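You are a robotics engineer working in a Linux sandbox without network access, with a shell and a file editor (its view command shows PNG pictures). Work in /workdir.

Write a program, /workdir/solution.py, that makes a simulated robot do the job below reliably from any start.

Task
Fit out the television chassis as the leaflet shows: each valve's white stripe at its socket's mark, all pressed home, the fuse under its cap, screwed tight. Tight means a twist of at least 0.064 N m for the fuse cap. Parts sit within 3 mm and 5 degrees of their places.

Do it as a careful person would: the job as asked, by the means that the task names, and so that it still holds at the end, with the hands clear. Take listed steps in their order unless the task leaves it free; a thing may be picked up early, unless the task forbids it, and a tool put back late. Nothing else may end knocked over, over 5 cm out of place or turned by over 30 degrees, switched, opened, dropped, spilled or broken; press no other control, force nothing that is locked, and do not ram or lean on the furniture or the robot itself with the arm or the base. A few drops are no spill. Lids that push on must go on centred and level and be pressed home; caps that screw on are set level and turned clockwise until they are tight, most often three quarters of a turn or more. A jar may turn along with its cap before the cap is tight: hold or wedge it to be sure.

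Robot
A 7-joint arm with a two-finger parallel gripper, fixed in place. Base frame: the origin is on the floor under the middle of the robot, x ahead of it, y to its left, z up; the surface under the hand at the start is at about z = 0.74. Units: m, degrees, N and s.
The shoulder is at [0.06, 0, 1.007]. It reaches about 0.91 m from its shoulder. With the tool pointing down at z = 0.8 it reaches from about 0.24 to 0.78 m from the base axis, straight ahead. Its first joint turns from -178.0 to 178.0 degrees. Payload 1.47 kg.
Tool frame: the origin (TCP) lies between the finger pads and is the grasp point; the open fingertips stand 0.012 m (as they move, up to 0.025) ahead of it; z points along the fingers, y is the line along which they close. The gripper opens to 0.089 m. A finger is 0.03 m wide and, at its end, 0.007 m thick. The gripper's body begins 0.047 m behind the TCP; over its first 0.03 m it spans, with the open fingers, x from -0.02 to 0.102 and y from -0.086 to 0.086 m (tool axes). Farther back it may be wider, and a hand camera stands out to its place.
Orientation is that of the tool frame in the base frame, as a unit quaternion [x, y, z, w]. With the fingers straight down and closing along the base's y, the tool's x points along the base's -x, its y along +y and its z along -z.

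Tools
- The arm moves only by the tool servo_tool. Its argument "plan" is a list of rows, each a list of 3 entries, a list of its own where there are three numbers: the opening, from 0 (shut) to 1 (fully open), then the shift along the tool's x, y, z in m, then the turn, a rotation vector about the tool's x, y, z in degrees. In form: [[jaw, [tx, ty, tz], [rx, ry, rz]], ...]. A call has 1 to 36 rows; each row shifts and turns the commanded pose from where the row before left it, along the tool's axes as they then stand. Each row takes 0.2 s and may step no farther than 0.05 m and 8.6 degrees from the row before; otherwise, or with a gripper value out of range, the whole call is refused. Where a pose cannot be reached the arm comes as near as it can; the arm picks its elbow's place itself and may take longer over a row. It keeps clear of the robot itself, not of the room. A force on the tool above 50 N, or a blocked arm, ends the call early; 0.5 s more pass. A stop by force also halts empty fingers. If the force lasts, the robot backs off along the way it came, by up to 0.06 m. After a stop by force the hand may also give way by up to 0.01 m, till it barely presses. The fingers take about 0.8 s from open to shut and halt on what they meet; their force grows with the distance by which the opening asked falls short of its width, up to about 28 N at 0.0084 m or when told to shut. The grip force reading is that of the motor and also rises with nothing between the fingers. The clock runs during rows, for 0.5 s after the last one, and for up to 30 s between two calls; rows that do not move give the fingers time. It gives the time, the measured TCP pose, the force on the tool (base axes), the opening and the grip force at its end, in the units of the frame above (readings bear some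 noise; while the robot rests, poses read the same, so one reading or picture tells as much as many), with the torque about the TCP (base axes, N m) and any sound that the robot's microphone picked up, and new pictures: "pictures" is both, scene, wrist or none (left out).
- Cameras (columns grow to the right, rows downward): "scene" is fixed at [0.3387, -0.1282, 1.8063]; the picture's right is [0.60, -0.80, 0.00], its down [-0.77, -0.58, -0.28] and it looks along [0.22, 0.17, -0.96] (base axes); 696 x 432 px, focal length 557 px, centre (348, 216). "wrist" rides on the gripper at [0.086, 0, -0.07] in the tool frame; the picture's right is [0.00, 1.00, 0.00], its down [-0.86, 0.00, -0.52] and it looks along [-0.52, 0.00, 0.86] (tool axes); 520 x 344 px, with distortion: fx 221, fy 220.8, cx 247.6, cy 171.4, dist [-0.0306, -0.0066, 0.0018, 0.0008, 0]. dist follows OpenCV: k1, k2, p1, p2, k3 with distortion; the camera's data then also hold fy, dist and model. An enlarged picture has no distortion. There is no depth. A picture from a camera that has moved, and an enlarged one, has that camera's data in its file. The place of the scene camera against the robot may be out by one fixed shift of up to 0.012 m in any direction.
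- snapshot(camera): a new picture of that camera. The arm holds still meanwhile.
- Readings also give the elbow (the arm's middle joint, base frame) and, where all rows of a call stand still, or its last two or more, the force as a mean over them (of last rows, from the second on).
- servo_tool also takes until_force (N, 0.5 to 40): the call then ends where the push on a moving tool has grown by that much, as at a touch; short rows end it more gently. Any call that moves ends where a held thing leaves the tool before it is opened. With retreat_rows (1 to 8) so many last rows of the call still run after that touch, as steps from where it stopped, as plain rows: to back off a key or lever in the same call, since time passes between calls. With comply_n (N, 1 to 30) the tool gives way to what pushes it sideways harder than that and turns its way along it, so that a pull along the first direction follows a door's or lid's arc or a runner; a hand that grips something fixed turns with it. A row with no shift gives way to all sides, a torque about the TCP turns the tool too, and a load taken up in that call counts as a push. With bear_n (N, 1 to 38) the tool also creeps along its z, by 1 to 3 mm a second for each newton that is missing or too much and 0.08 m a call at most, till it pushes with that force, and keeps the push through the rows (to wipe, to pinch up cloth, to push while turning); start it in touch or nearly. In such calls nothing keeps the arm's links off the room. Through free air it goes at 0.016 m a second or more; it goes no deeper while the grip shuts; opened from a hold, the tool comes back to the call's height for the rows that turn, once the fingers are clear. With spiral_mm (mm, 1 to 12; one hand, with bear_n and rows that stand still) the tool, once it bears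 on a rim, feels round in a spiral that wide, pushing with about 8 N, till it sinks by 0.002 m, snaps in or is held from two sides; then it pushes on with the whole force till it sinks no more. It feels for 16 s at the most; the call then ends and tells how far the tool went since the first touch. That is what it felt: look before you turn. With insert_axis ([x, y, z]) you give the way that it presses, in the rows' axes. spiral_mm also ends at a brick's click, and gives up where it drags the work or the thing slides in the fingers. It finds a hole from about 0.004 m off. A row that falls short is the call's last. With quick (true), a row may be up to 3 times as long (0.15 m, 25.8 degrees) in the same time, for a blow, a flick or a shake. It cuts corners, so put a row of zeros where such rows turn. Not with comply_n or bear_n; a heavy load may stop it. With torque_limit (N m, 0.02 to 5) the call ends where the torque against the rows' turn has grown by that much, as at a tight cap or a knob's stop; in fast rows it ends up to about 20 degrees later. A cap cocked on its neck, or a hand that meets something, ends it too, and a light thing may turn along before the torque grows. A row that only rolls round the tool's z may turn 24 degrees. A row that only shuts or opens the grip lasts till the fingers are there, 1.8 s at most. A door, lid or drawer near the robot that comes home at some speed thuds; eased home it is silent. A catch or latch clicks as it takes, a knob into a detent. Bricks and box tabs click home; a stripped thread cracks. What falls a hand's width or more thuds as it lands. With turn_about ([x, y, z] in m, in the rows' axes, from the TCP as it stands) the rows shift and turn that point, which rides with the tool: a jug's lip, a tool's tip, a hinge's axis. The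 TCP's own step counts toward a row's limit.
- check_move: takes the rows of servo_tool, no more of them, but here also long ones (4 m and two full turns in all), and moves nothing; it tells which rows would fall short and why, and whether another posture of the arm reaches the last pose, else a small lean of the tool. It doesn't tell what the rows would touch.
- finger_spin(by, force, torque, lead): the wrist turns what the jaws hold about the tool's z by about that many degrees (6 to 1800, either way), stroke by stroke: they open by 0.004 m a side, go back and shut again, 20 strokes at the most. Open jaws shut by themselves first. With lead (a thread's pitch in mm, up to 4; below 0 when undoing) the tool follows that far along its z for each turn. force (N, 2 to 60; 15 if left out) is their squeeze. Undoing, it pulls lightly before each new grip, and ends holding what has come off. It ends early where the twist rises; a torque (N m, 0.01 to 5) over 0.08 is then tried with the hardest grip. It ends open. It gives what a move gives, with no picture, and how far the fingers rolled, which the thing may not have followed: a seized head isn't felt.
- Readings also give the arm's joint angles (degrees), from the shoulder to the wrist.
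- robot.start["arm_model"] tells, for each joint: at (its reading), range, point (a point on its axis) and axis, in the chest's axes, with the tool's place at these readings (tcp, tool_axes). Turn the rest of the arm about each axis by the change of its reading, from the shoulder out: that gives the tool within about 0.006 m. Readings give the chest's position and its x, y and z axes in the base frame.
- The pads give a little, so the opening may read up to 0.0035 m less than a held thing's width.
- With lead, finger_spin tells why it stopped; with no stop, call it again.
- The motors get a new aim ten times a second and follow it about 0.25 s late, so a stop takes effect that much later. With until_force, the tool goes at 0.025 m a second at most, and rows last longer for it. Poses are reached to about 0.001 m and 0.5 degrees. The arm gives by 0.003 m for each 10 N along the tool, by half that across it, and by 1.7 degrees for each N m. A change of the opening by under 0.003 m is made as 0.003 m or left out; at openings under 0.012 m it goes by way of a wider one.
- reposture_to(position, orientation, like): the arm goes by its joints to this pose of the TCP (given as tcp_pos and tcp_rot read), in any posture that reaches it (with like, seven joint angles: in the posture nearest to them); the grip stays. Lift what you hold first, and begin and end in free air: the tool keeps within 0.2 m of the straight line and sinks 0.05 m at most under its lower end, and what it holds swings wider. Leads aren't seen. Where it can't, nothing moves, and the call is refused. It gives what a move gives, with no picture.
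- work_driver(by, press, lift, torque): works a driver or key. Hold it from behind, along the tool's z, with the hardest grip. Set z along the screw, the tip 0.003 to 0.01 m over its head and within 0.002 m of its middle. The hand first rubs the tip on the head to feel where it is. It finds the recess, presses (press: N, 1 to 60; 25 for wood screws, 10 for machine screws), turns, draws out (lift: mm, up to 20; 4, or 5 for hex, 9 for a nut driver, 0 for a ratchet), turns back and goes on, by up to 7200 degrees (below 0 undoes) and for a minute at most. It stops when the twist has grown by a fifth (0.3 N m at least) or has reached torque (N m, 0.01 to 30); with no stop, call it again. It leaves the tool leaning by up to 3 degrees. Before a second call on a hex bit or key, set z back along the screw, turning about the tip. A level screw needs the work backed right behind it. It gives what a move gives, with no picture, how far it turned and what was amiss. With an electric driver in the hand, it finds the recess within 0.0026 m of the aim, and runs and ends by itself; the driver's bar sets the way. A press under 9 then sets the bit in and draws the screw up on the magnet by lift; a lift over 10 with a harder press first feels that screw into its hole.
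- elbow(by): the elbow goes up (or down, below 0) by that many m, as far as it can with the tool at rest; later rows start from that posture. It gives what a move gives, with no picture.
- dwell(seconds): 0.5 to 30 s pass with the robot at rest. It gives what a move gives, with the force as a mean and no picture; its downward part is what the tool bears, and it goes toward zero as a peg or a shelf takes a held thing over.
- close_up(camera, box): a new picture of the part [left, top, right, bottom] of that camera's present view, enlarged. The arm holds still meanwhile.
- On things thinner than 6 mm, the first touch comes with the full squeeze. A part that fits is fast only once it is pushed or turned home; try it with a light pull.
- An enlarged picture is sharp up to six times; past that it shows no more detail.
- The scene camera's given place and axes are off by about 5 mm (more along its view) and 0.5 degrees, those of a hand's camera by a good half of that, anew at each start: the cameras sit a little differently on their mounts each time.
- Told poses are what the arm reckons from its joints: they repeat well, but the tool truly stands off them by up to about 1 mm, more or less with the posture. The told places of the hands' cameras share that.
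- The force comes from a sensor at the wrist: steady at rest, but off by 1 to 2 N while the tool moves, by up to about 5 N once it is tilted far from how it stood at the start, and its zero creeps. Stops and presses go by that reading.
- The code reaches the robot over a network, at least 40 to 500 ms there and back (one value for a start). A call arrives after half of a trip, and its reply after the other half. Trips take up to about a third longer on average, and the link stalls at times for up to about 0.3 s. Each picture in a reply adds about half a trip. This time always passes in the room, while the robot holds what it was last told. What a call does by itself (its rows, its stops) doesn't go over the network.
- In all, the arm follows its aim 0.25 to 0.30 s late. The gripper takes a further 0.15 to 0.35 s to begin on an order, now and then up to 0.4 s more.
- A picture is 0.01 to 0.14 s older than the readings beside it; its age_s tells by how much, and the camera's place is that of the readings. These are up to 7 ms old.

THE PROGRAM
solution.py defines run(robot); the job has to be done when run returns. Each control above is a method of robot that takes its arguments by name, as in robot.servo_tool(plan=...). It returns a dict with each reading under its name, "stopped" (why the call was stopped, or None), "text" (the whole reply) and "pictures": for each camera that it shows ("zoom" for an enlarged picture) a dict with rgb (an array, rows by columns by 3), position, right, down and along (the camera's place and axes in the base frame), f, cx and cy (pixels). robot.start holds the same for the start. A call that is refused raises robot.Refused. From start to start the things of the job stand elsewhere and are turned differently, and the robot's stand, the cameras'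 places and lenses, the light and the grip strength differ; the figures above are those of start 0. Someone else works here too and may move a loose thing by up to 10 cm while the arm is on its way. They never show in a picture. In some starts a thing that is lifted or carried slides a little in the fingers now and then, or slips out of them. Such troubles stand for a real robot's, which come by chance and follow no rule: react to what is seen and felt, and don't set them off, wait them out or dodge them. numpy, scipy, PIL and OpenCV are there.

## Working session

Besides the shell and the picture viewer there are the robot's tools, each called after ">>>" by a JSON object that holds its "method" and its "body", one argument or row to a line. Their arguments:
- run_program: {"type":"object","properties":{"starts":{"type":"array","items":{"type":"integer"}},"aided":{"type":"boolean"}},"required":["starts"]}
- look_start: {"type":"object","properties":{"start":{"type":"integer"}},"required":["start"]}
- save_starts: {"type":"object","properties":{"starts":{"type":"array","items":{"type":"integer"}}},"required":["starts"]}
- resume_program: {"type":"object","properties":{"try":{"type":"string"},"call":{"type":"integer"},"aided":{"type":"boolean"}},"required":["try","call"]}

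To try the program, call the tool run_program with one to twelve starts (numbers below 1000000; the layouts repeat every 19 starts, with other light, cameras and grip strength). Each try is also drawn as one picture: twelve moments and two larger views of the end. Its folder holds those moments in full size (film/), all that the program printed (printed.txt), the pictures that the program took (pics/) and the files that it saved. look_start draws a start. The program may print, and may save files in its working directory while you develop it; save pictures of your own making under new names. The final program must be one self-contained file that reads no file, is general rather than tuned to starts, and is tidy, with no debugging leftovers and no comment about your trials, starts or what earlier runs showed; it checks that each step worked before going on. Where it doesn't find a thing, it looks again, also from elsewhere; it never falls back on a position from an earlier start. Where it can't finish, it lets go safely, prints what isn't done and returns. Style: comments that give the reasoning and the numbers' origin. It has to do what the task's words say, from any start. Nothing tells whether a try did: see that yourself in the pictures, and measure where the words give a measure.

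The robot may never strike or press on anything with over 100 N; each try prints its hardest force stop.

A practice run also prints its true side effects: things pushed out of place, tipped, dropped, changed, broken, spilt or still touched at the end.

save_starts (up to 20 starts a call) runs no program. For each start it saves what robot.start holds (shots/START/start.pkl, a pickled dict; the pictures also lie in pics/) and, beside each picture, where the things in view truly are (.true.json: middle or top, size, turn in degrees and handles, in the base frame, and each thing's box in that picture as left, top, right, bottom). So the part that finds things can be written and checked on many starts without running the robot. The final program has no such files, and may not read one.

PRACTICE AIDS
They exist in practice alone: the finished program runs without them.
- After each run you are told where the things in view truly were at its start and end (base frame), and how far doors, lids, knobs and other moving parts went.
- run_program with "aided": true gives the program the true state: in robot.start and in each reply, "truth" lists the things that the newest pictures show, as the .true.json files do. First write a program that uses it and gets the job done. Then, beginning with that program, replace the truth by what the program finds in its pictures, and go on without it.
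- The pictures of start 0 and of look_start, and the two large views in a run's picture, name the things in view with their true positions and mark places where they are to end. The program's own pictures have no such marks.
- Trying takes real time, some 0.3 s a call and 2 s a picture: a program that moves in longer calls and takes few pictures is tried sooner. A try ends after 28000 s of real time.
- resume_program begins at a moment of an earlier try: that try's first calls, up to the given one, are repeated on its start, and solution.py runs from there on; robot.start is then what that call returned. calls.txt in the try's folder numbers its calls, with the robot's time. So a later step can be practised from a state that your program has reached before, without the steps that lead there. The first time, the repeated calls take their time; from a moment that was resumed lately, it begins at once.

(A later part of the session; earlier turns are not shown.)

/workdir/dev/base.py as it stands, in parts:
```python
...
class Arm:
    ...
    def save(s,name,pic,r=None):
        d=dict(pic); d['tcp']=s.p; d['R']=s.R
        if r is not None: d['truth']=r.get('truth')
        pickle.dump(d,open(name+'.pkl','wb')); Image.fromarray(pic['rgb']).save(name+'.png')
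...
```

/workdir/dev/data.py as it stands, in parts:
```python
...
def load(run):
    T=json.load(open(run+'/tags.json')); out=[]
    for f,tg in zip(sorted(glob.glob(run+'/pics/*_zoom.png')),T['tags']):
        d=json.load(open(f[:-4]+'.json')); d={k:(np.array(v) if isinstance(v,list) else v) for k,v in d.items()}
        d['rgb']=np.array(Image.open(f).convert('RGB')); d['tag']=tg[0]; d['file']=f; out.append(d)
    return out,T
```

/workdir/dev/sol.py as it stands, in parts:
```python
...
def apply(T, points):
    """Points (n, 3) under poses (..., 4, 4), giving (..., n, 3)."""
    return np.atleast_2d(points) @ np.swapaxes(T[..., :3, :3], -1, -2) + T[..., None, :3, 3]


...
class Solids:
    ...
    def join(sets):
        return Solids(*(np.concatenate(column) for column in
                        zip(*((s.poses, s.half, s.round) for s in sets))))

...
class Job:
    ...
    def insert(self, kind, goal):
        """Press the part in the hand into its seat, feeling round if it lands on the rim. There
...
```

View /tmp/r1.png

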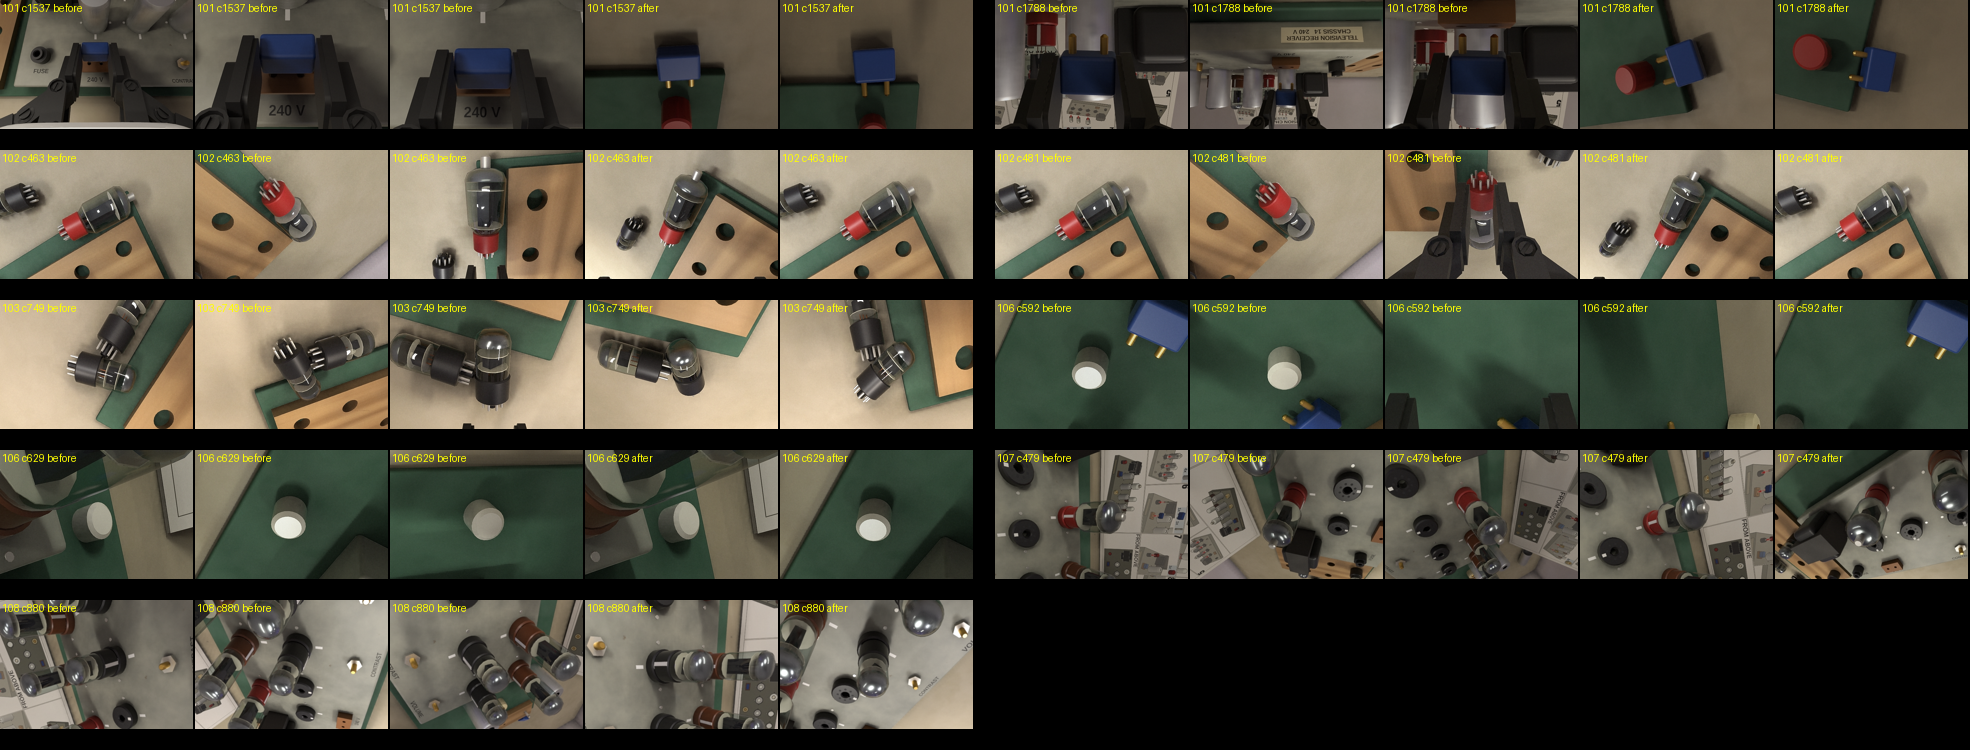

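View /tmp/r2.png

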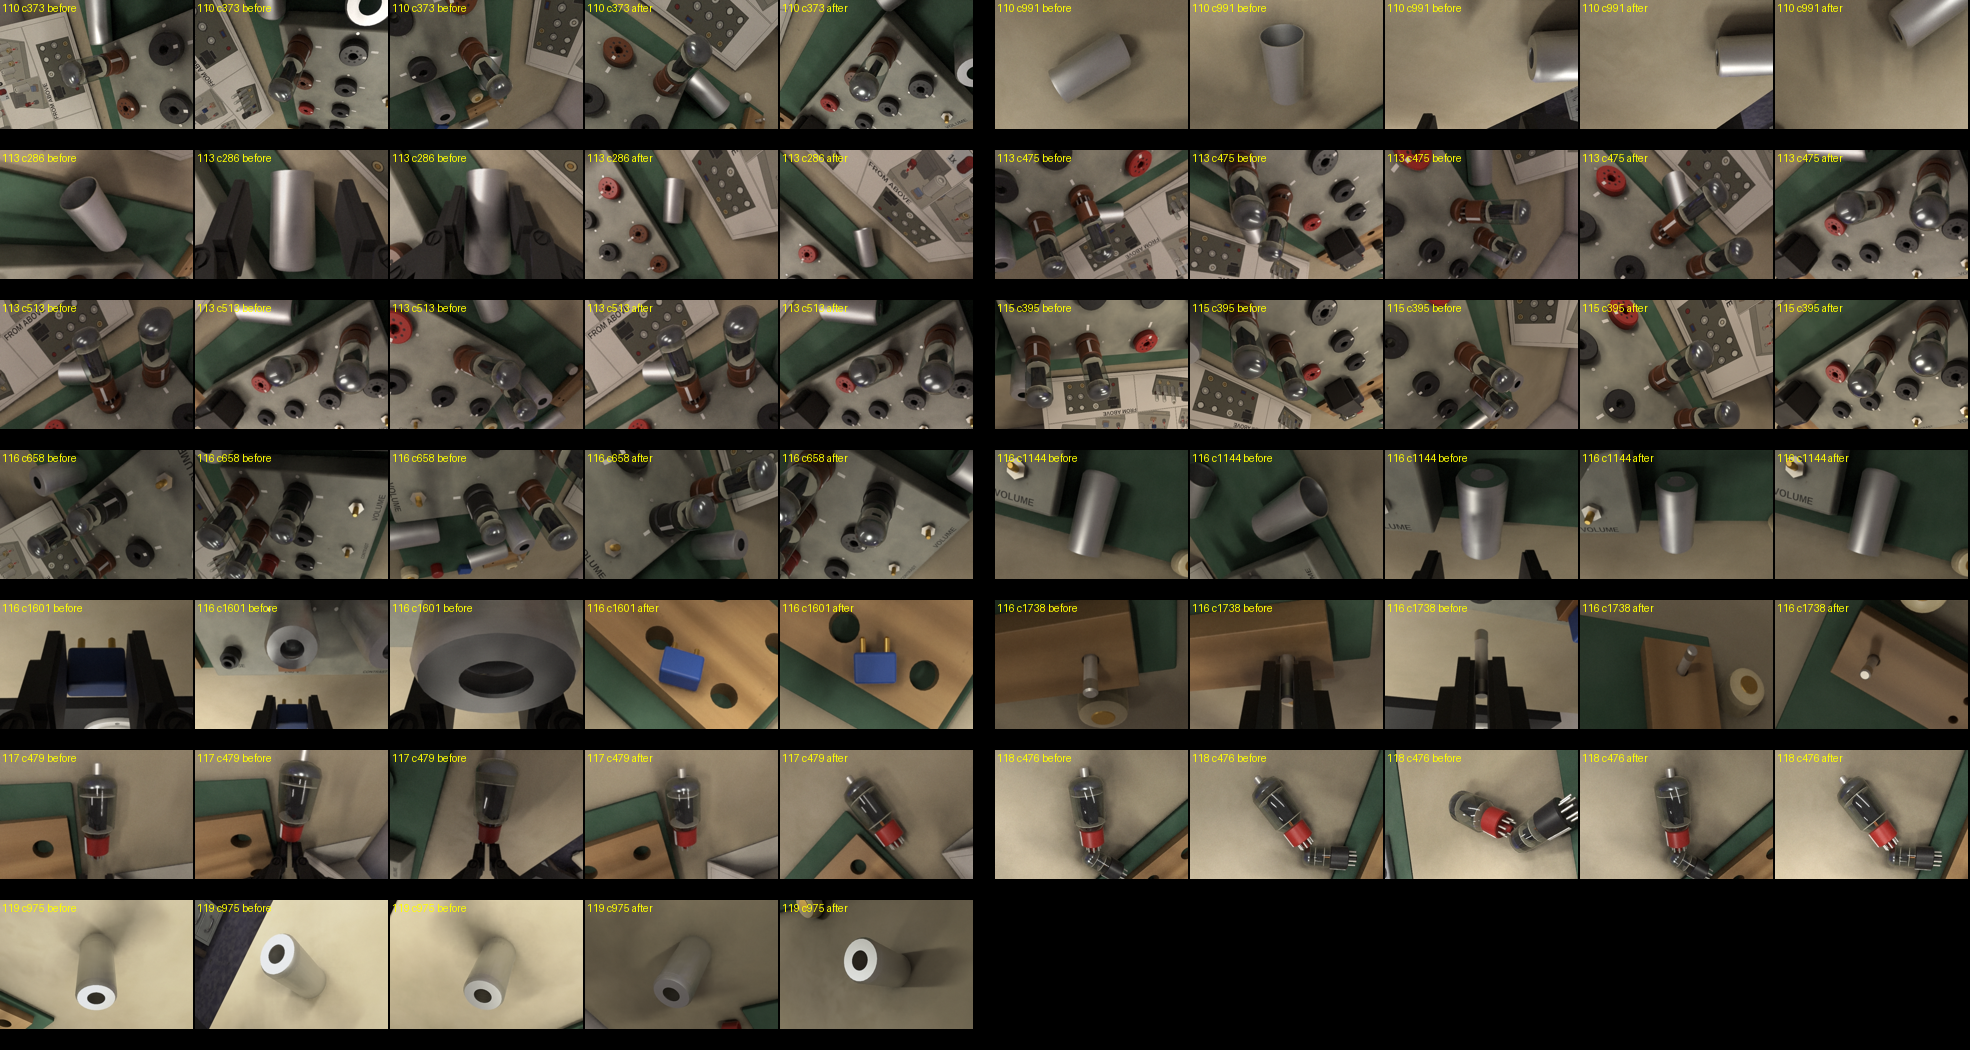

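```bash
cd /workdir && python3 dev/recsheet.py /tmp/r0.png 028; sed -n 1603,1612p runs/028_start3/calls.txt; python3 - <<'EOF'
import glob, os
from PIL import Image, ImageDraw
ev=[('030_start107',479),('030_start108',880),('031_start110',373),('031_start113',475),('031_start113',513),('032_start115',395),('032_start116',658)]
sheet=Image.new('RGB',(4*480,2*340))
for i,(r,k) in enumerate(ev):
    name=[l.split()[3] for l in open('runs/%s/calls.txt'%r)]
    pics=sorted(glob.glob('runs/%s/pics/*_zoom.png'%r),key=lambda p:int(os.path.basename(p).split('_')[0]))
    n=name[:k].count('close_up')
    im=Image.open(pics[n-3]); w,h=im.size
    im=im.crop((int(w*.2),int(h*.18),int(w*.8),int(h*.82))).resize((480,340))
    ImageDraw.Draw(im).text((2,2),'%s %d'%(r,k),fill='yellow'); sheet.paste(im,(480*(i%4),340*(i//4)))
    print(r,k,' '.join(s[:3] for s in name[k-45:k+60]))
sheet.save('/tmp/v.png')
EOF
```

```text
('29', 1566) 0.8 dwe clo rep rep rep dwe clo | rep rep rep dwe clo rep dwe clo
('3', 1607) 0.4 ser ser clo ser ser rep rep | rep dwe ser clo rep dwe clo rep
('53', 1232) 0.4 rep rep rep dwe clo ser ser | rep rep dwe ser clo rep dwe clo
1603 2209.4 s servo_tool
1604 2210.9 s servo_tool
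1605 2212.7 s reposture_to
1606 2214.2 s reposture_to
1607 2215.7 s dwell
1608 2217.8 s reposture_to
1609 2219.0 s dwell
1610 2220.8 s servo_tool
1611 2220.9 s close_up
1612 2222.9 s reposture_to
030_start107 479 ser ser rep rep rep dwe clo clo ser clo ser ser ser ser ser ser ser ser ser ser ser ser ser ser ser ser ser ser ser ser ser rep rep rep dwe ser clo rep rep dwe clo rep dwe clo dwe rep dwe clo rep rep rep dwe clo rep dwe clo ser rep dwe clo ser ser clo ser ser rep dwe clo clo ser clo ser ser ser ser ser ser ser ser ser ser ser ser ser ser ser ser ser ser ser rep rep rep dwe ser clo rep rep dwe clo rep dwe clo rep rep
030_start108 880 clo ser ser rep rep rep dwe clo clo ser clo ser ser ser ser ser ser ser ser ser ser ser ser ser ser ser ser ser ser ser ser ser rep rep rep dwe ser clo rep dwe clo rep dwe clo dwe rep dwe clo rep rep dwe clo rep dwe clo ser rep dwe clo ser ser clo ser ser rep dwe clo clo ser clo ser ser ser ser ser ser ser ser ser ser ser ser ser ser ser ser ser ser rep rep rep dwe ser clo rep dwe clo rep dwe clo rep dwe clo rep dwe
031_start110 373 rep rep dwe clo clo ser clo ser ser ser ser ser ser ser ser ser ser ser ser ser ser ser ser ser ser ser ser ser ser ser ser ser ser ser rep dwe ser clo rep dwe clo rep dwe clo dwe rep dwe clo rep rep dwe clo rep dwe clo rep dwe clo ser rep dwe clo ser ser clo ser ser rep dwe clo clo ser clo ser ser ser ser ser ser ser ser ser ser ser ser ser ser ser ser ser ser ser ser ser rep rep dwe ser clo rep dwe clo rep dwe clo
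031_start113 475 dwe clo clo ser clo ser ser ser ser ser ser ser ser ser ser ser ser ser ser ser ser ser ser ser ser ser ser ser ser ser ser ser ser rep dwe ser clo rep dwe clo rep rep dwe clo dwe rep dwe clo rep rep rep dwe clo rep dwe clo rep dwe clo rep dwe clo rep dwe clo rep dwe clo rep dwe clo rep rep dwe clo rep rep dwe clo rep dwe clo dwe rep rep dwe clo rep rep rep dwe clo rep dwe clo ser rep rep dwe clo ser ser clo ser ser
031_start113 513 dwe clo rep rep dwe clo dwe rep dwe clo rep rep rep dwe clo rep dwe clo rep dwe clo rep dwe clo rep dwe clo rep dwe clo rep dwe clo rep rep dwe clo rep rep dwe clo rep dwe clo dwe rep rep dwe clo rep rep rep dwe clo rep dwe clo ser rep rep dwe clo ser ser clo ser ser rep rep rep dwe clo ser clo ser ser ser ser ser rep rep dwe ser clo rep rep dwe clo rep dwe clo rep rep dwe clo ser rep rep dwe clo ser ser clo ser ser
032_start115 395 ser ser clo ser ser rep rep rep dwe clo clo ser clo ser ser ser ser ser ser ser ser ser ser ser ser ser ser ser ser ser ser ser ser ser rep dwe ser clo rep dwe clo rep dwe clo dwe rep dwe clo rep rep dwe clo rep dwe clo ser rep dwe clo ser ser clo ser ser rep dwe clo clo ser clo ser ser ser ser ser ser ser ser ser ser ser ser ser ser ser ser ser ser ser ser ser ser rep dwe ser clo rep dwe clo rep rep dwe clo rep dwe
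032_start116 658 ser ser clo ser ser rep rep dwe clo clo ser clo ser ser ser ser ser ser ser ser ser ser ser ser ser ser ser ser ser ser ser ser rep rep rep dwe ser clo rep dwe clo rep dwe clo dwe rep dwe clo rep rep dwe clo rep dwe clo ser rep dwe clo ser ser clo ser ser rep dwe clo clo ser clo ser ser ser ser ser ser ser ser ser ser ser ser ser ser ser ser ser ser ser rep rep rep dwe ser clo rep dwe clo rep dwe clo rep dwe clo rep
```

View /tmp/v.png

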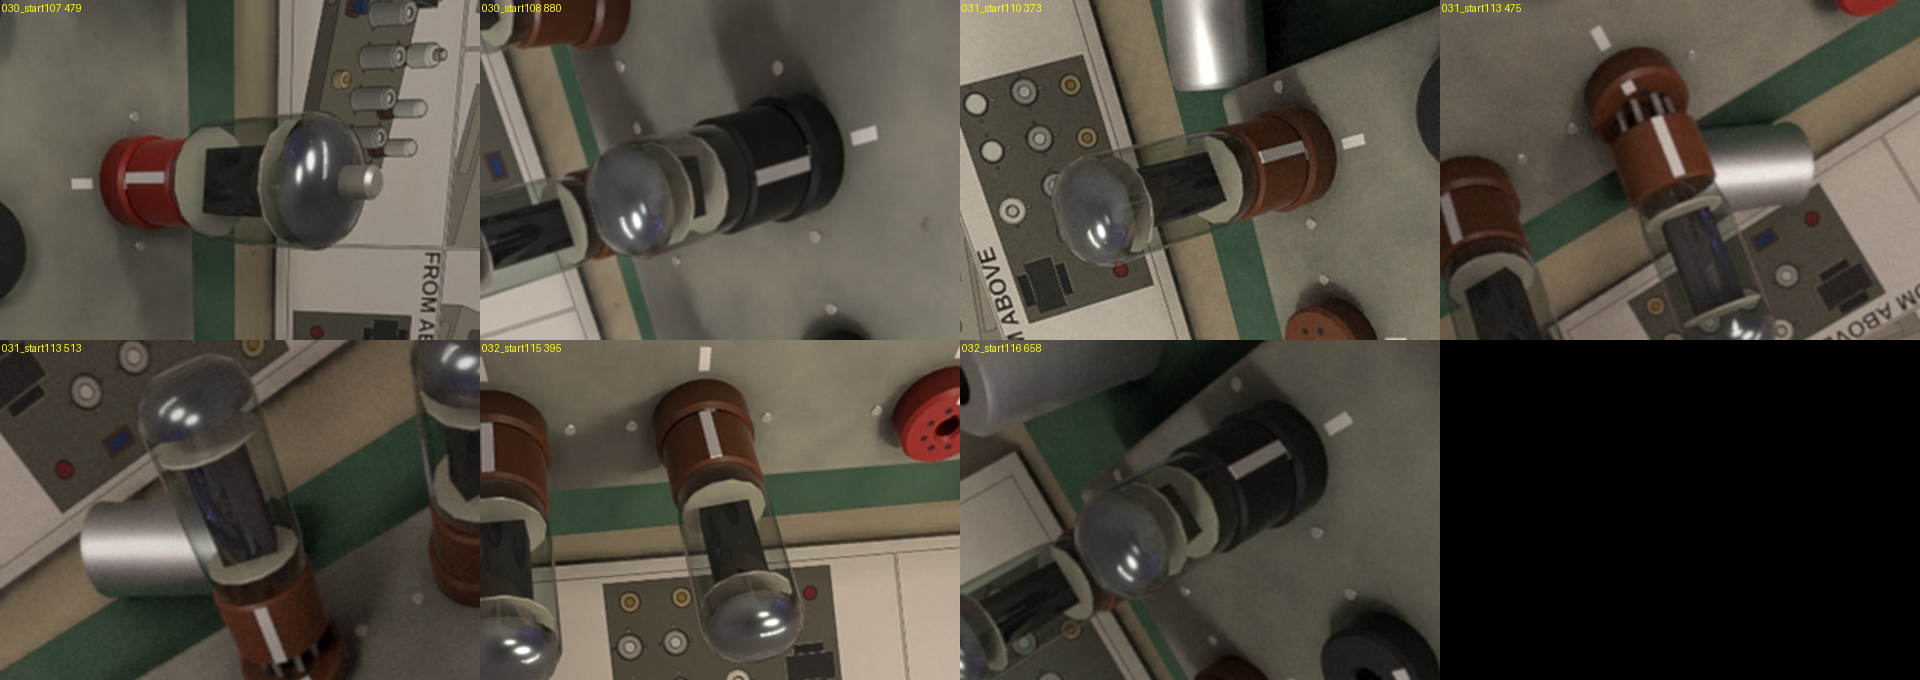

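```bash
cd /workdir && ls; find . /tmp -maxdepth 3 -iname "*leaf*" 2>/dev/null | head; md5sum solution.py runs/032_start119/solution.py runs/029_start100/solution.py
```

```text
build.sh
dev
pics
runs
shots
solution.py
src
src_v1
start0
8804d96c32f12deea9864a912cbdd9ff  solution.py
8804d96c32f12deea9864a912cbdd9ff  runs/032_start119/solution.py
8804d96c32f12deea9864a912cbdd9ff  runs/029_start100/solution.py
```

```bash
cd /workdir; cat > /tmp/leaf.py <<'EOF'
# rectify the leaflet from the pictures of one run (best resolution per pixel)
import glob, json, numpy as np, cv2, sys
sys.path.insert(0,'dev'); import sol, pickle
S,_,_=pickle.load(open('runs/028_start3/states.pkl','rb'))
T=S[-1]['fixtures']['leaflet']
u,v=np.meshgrid(np.linspace(.21,-.21,1260),np.linspace(.3,0,900))
P=sol.apply(T,np.c_[v.ravel(),u.ravel(),0*u.ravel()])
best=[]
for j in glob.glob('runs/028_start3/pics/*_zoom.json')+glob.glob('runs/028_start3/pics/000_scene.json'):
    d=json.load(open(j)); A=np.array([d['right'],d['down'],d['along']]); L=(P[::997]-d['position'])@A.T
    px=np.array([d['cx'],d['cy']])+d['f']*L[:,:2]/L[:,2:]
    h,w=cv2.imread(j[:-5]+'.png').shape[:2]
    ok=(L[:,2]>0)&(px[:,0]>0)&(px[:,0]<w)&(px[:,1]>0)&(px[:,1]<h)
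    best.append((ok.mean(),j))
print(sorted(best)[-5:])
EOF
python3 /tmp/leaf.py; ls pics | head; ls -t /tmp/*.png | tail -30
```

```text
Gripper[(np.float64(0.4314586994727592), 'runs/028_start3/pics/624_zoom.json'), (np.float64(0.44200351493848855), 'runs/028_start3/pics/1834_zoom.json'), (np.float64(0.9630931458699473), 'runs/028_start3/pics/424_zoom.json'), (np.float64(0.9701230228471002), 'runs/028_start3/pics/422_zoom.json'), (np.float64(0.9991212653778558), 'runs/028_start3/pics/000_scene.json')]
/tmp/v.png
/tmp/r0.png
/tmp/r2.png
/tmp/r1.png
/tmp/verify.png
```

```bash
cd /workdir && cat > /tmp/leaf.py <<'EOF'
# rectify the leaflet from the earliest runs' close-ups (finest picture wins for each pixel)
import glob, json, numpy as np, cv2, sys
sys.path.insert(0,'dev'); import sol, pickle
S,_,_=pickle.load(open('runs/028_start3/states.pkl','rb'))
T=S[-1]['fixtures']['leaflet']
u,v=np.meshgrid(np.linspace(.21,-.21,1400),np.linspace(.3,0,1000))
P=sol.apply(T,np.c_[v.ravel(),u.ravel(),0*u.ravel()])
c=[]
for j in glob.glob('runs/00[1-4]_start0/pics/*_zoom.json'):
    d=json.load(open(j)); A=np.array([d['right'],d['down'],d['along']]); L=(P[::997]-d['position'])@A.T
    px=np.array([d['cx'],d['cy']])+d['f']*L[:,:2]/L[:,2:]
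    h,w=cv2.imread(j[:-5]+'.png').shape[:2]
    ok=(L[:,2]>0)&(px[:,0]>0)&(px[:,0]<w)&(px[:,1]>0)&(px[:,1]<h)
    if ok.mean()>.05 and A[2]@T[:3,2]<-.7: c.append((round(float(ok.mean()),2),j,(w,h)))
for x in sorted(c,key=lambda x:x[1]): print(x)
EOF
python3 /tmp/leaf.py | head -30; rm -rf dev/__pycache__
```

```text
(no output)
```

```bash
cd /workdir && ls runs | head -8; for r in $(ls runs | head -4); do echo $r $(ls runs/$r | tr '\n' ' ') $(ls runs/$r/pics | wc -l); done; ls runs/001_start0/pics | head -30; ls dev/*.png 2>/dev/null | head
```

```text
002_start1
003_start1
004_start1
005_start1
006_start1
007_start0
007_start3
008_start12
002_start1 pics 4
003_start1 a.png all.png b.png c.png calls.txt ch.png d.png film film.png pics printed.txt rack.png right.png solution.py 20
004_start1 calls.txt film film.png pics printed.txt s0.pkl s0.png s0z.pkl s0z.png s1.pkl s1.png s1z.pkl s1z.png s2.pkl s2.png s2z.pkl s2z.png s3.pkl s3.png s3z.pkl s3z.png s4.pkl s4.png s4z.pkl s4z.png s5.pkl s5.png s5z.pkl s5z.png s6.pkl s6.png s6z.pkl s6z.png s7.pkl s7.png s7z.pkl s7z.png solution.py top0.pkl top0.png top1.pkl top1.png top2.pkl top2.png topz0.pkl topz0.png topz1.pkl topz1.png topz2.pkl topz2.png v0.pkl v0.png 50
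005_start1 c0.pkl c0.png c1.pkl c1.png calls.txt cz0a.pkl cz0a.png cz0b.pkl cz0b.png film film.png g_side_0.pkl g_side_0.png g_side_88.pkl g_side_88.png g_side_tip.pkl g_side_tip.png g_top_0.pkl g_top_0.png g_top_20.pkl g_top_20.png g_top_45.pkl g_top_45.png g_top_88.pkl g_top_88.png g_top_all.pkl g_top_all.png pics printed.txt solution.py 28
dev/m.png
dev/m0.png
dev/m1.png
dev/m2.png
dev/m3.pngls: cannot access 'runs/001_start0/pics': No such file or directory
```

View /workdir/runs/003_start1/all.png

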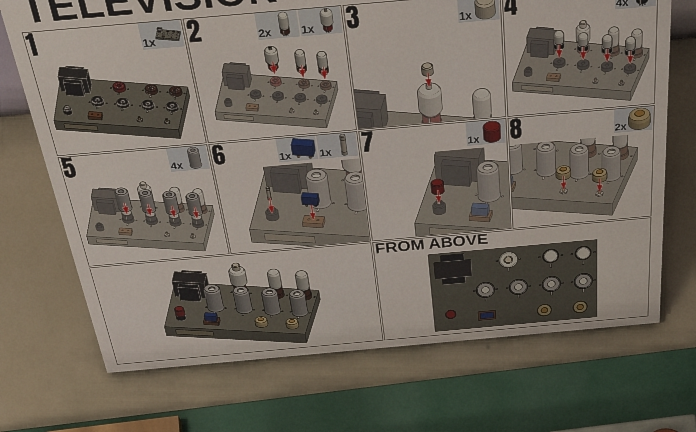

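View /workdir/runs/003_start1/d.png

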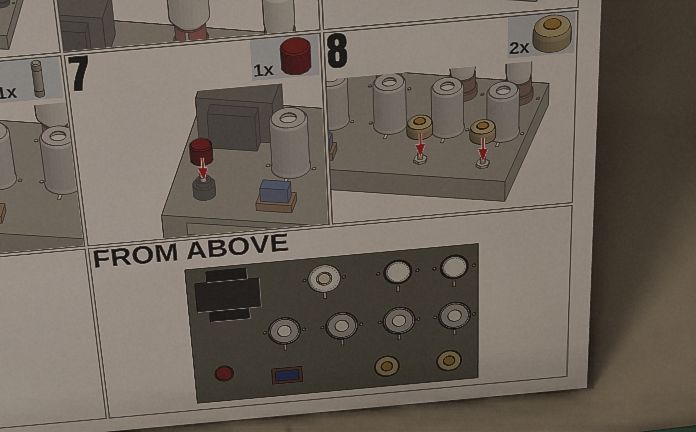

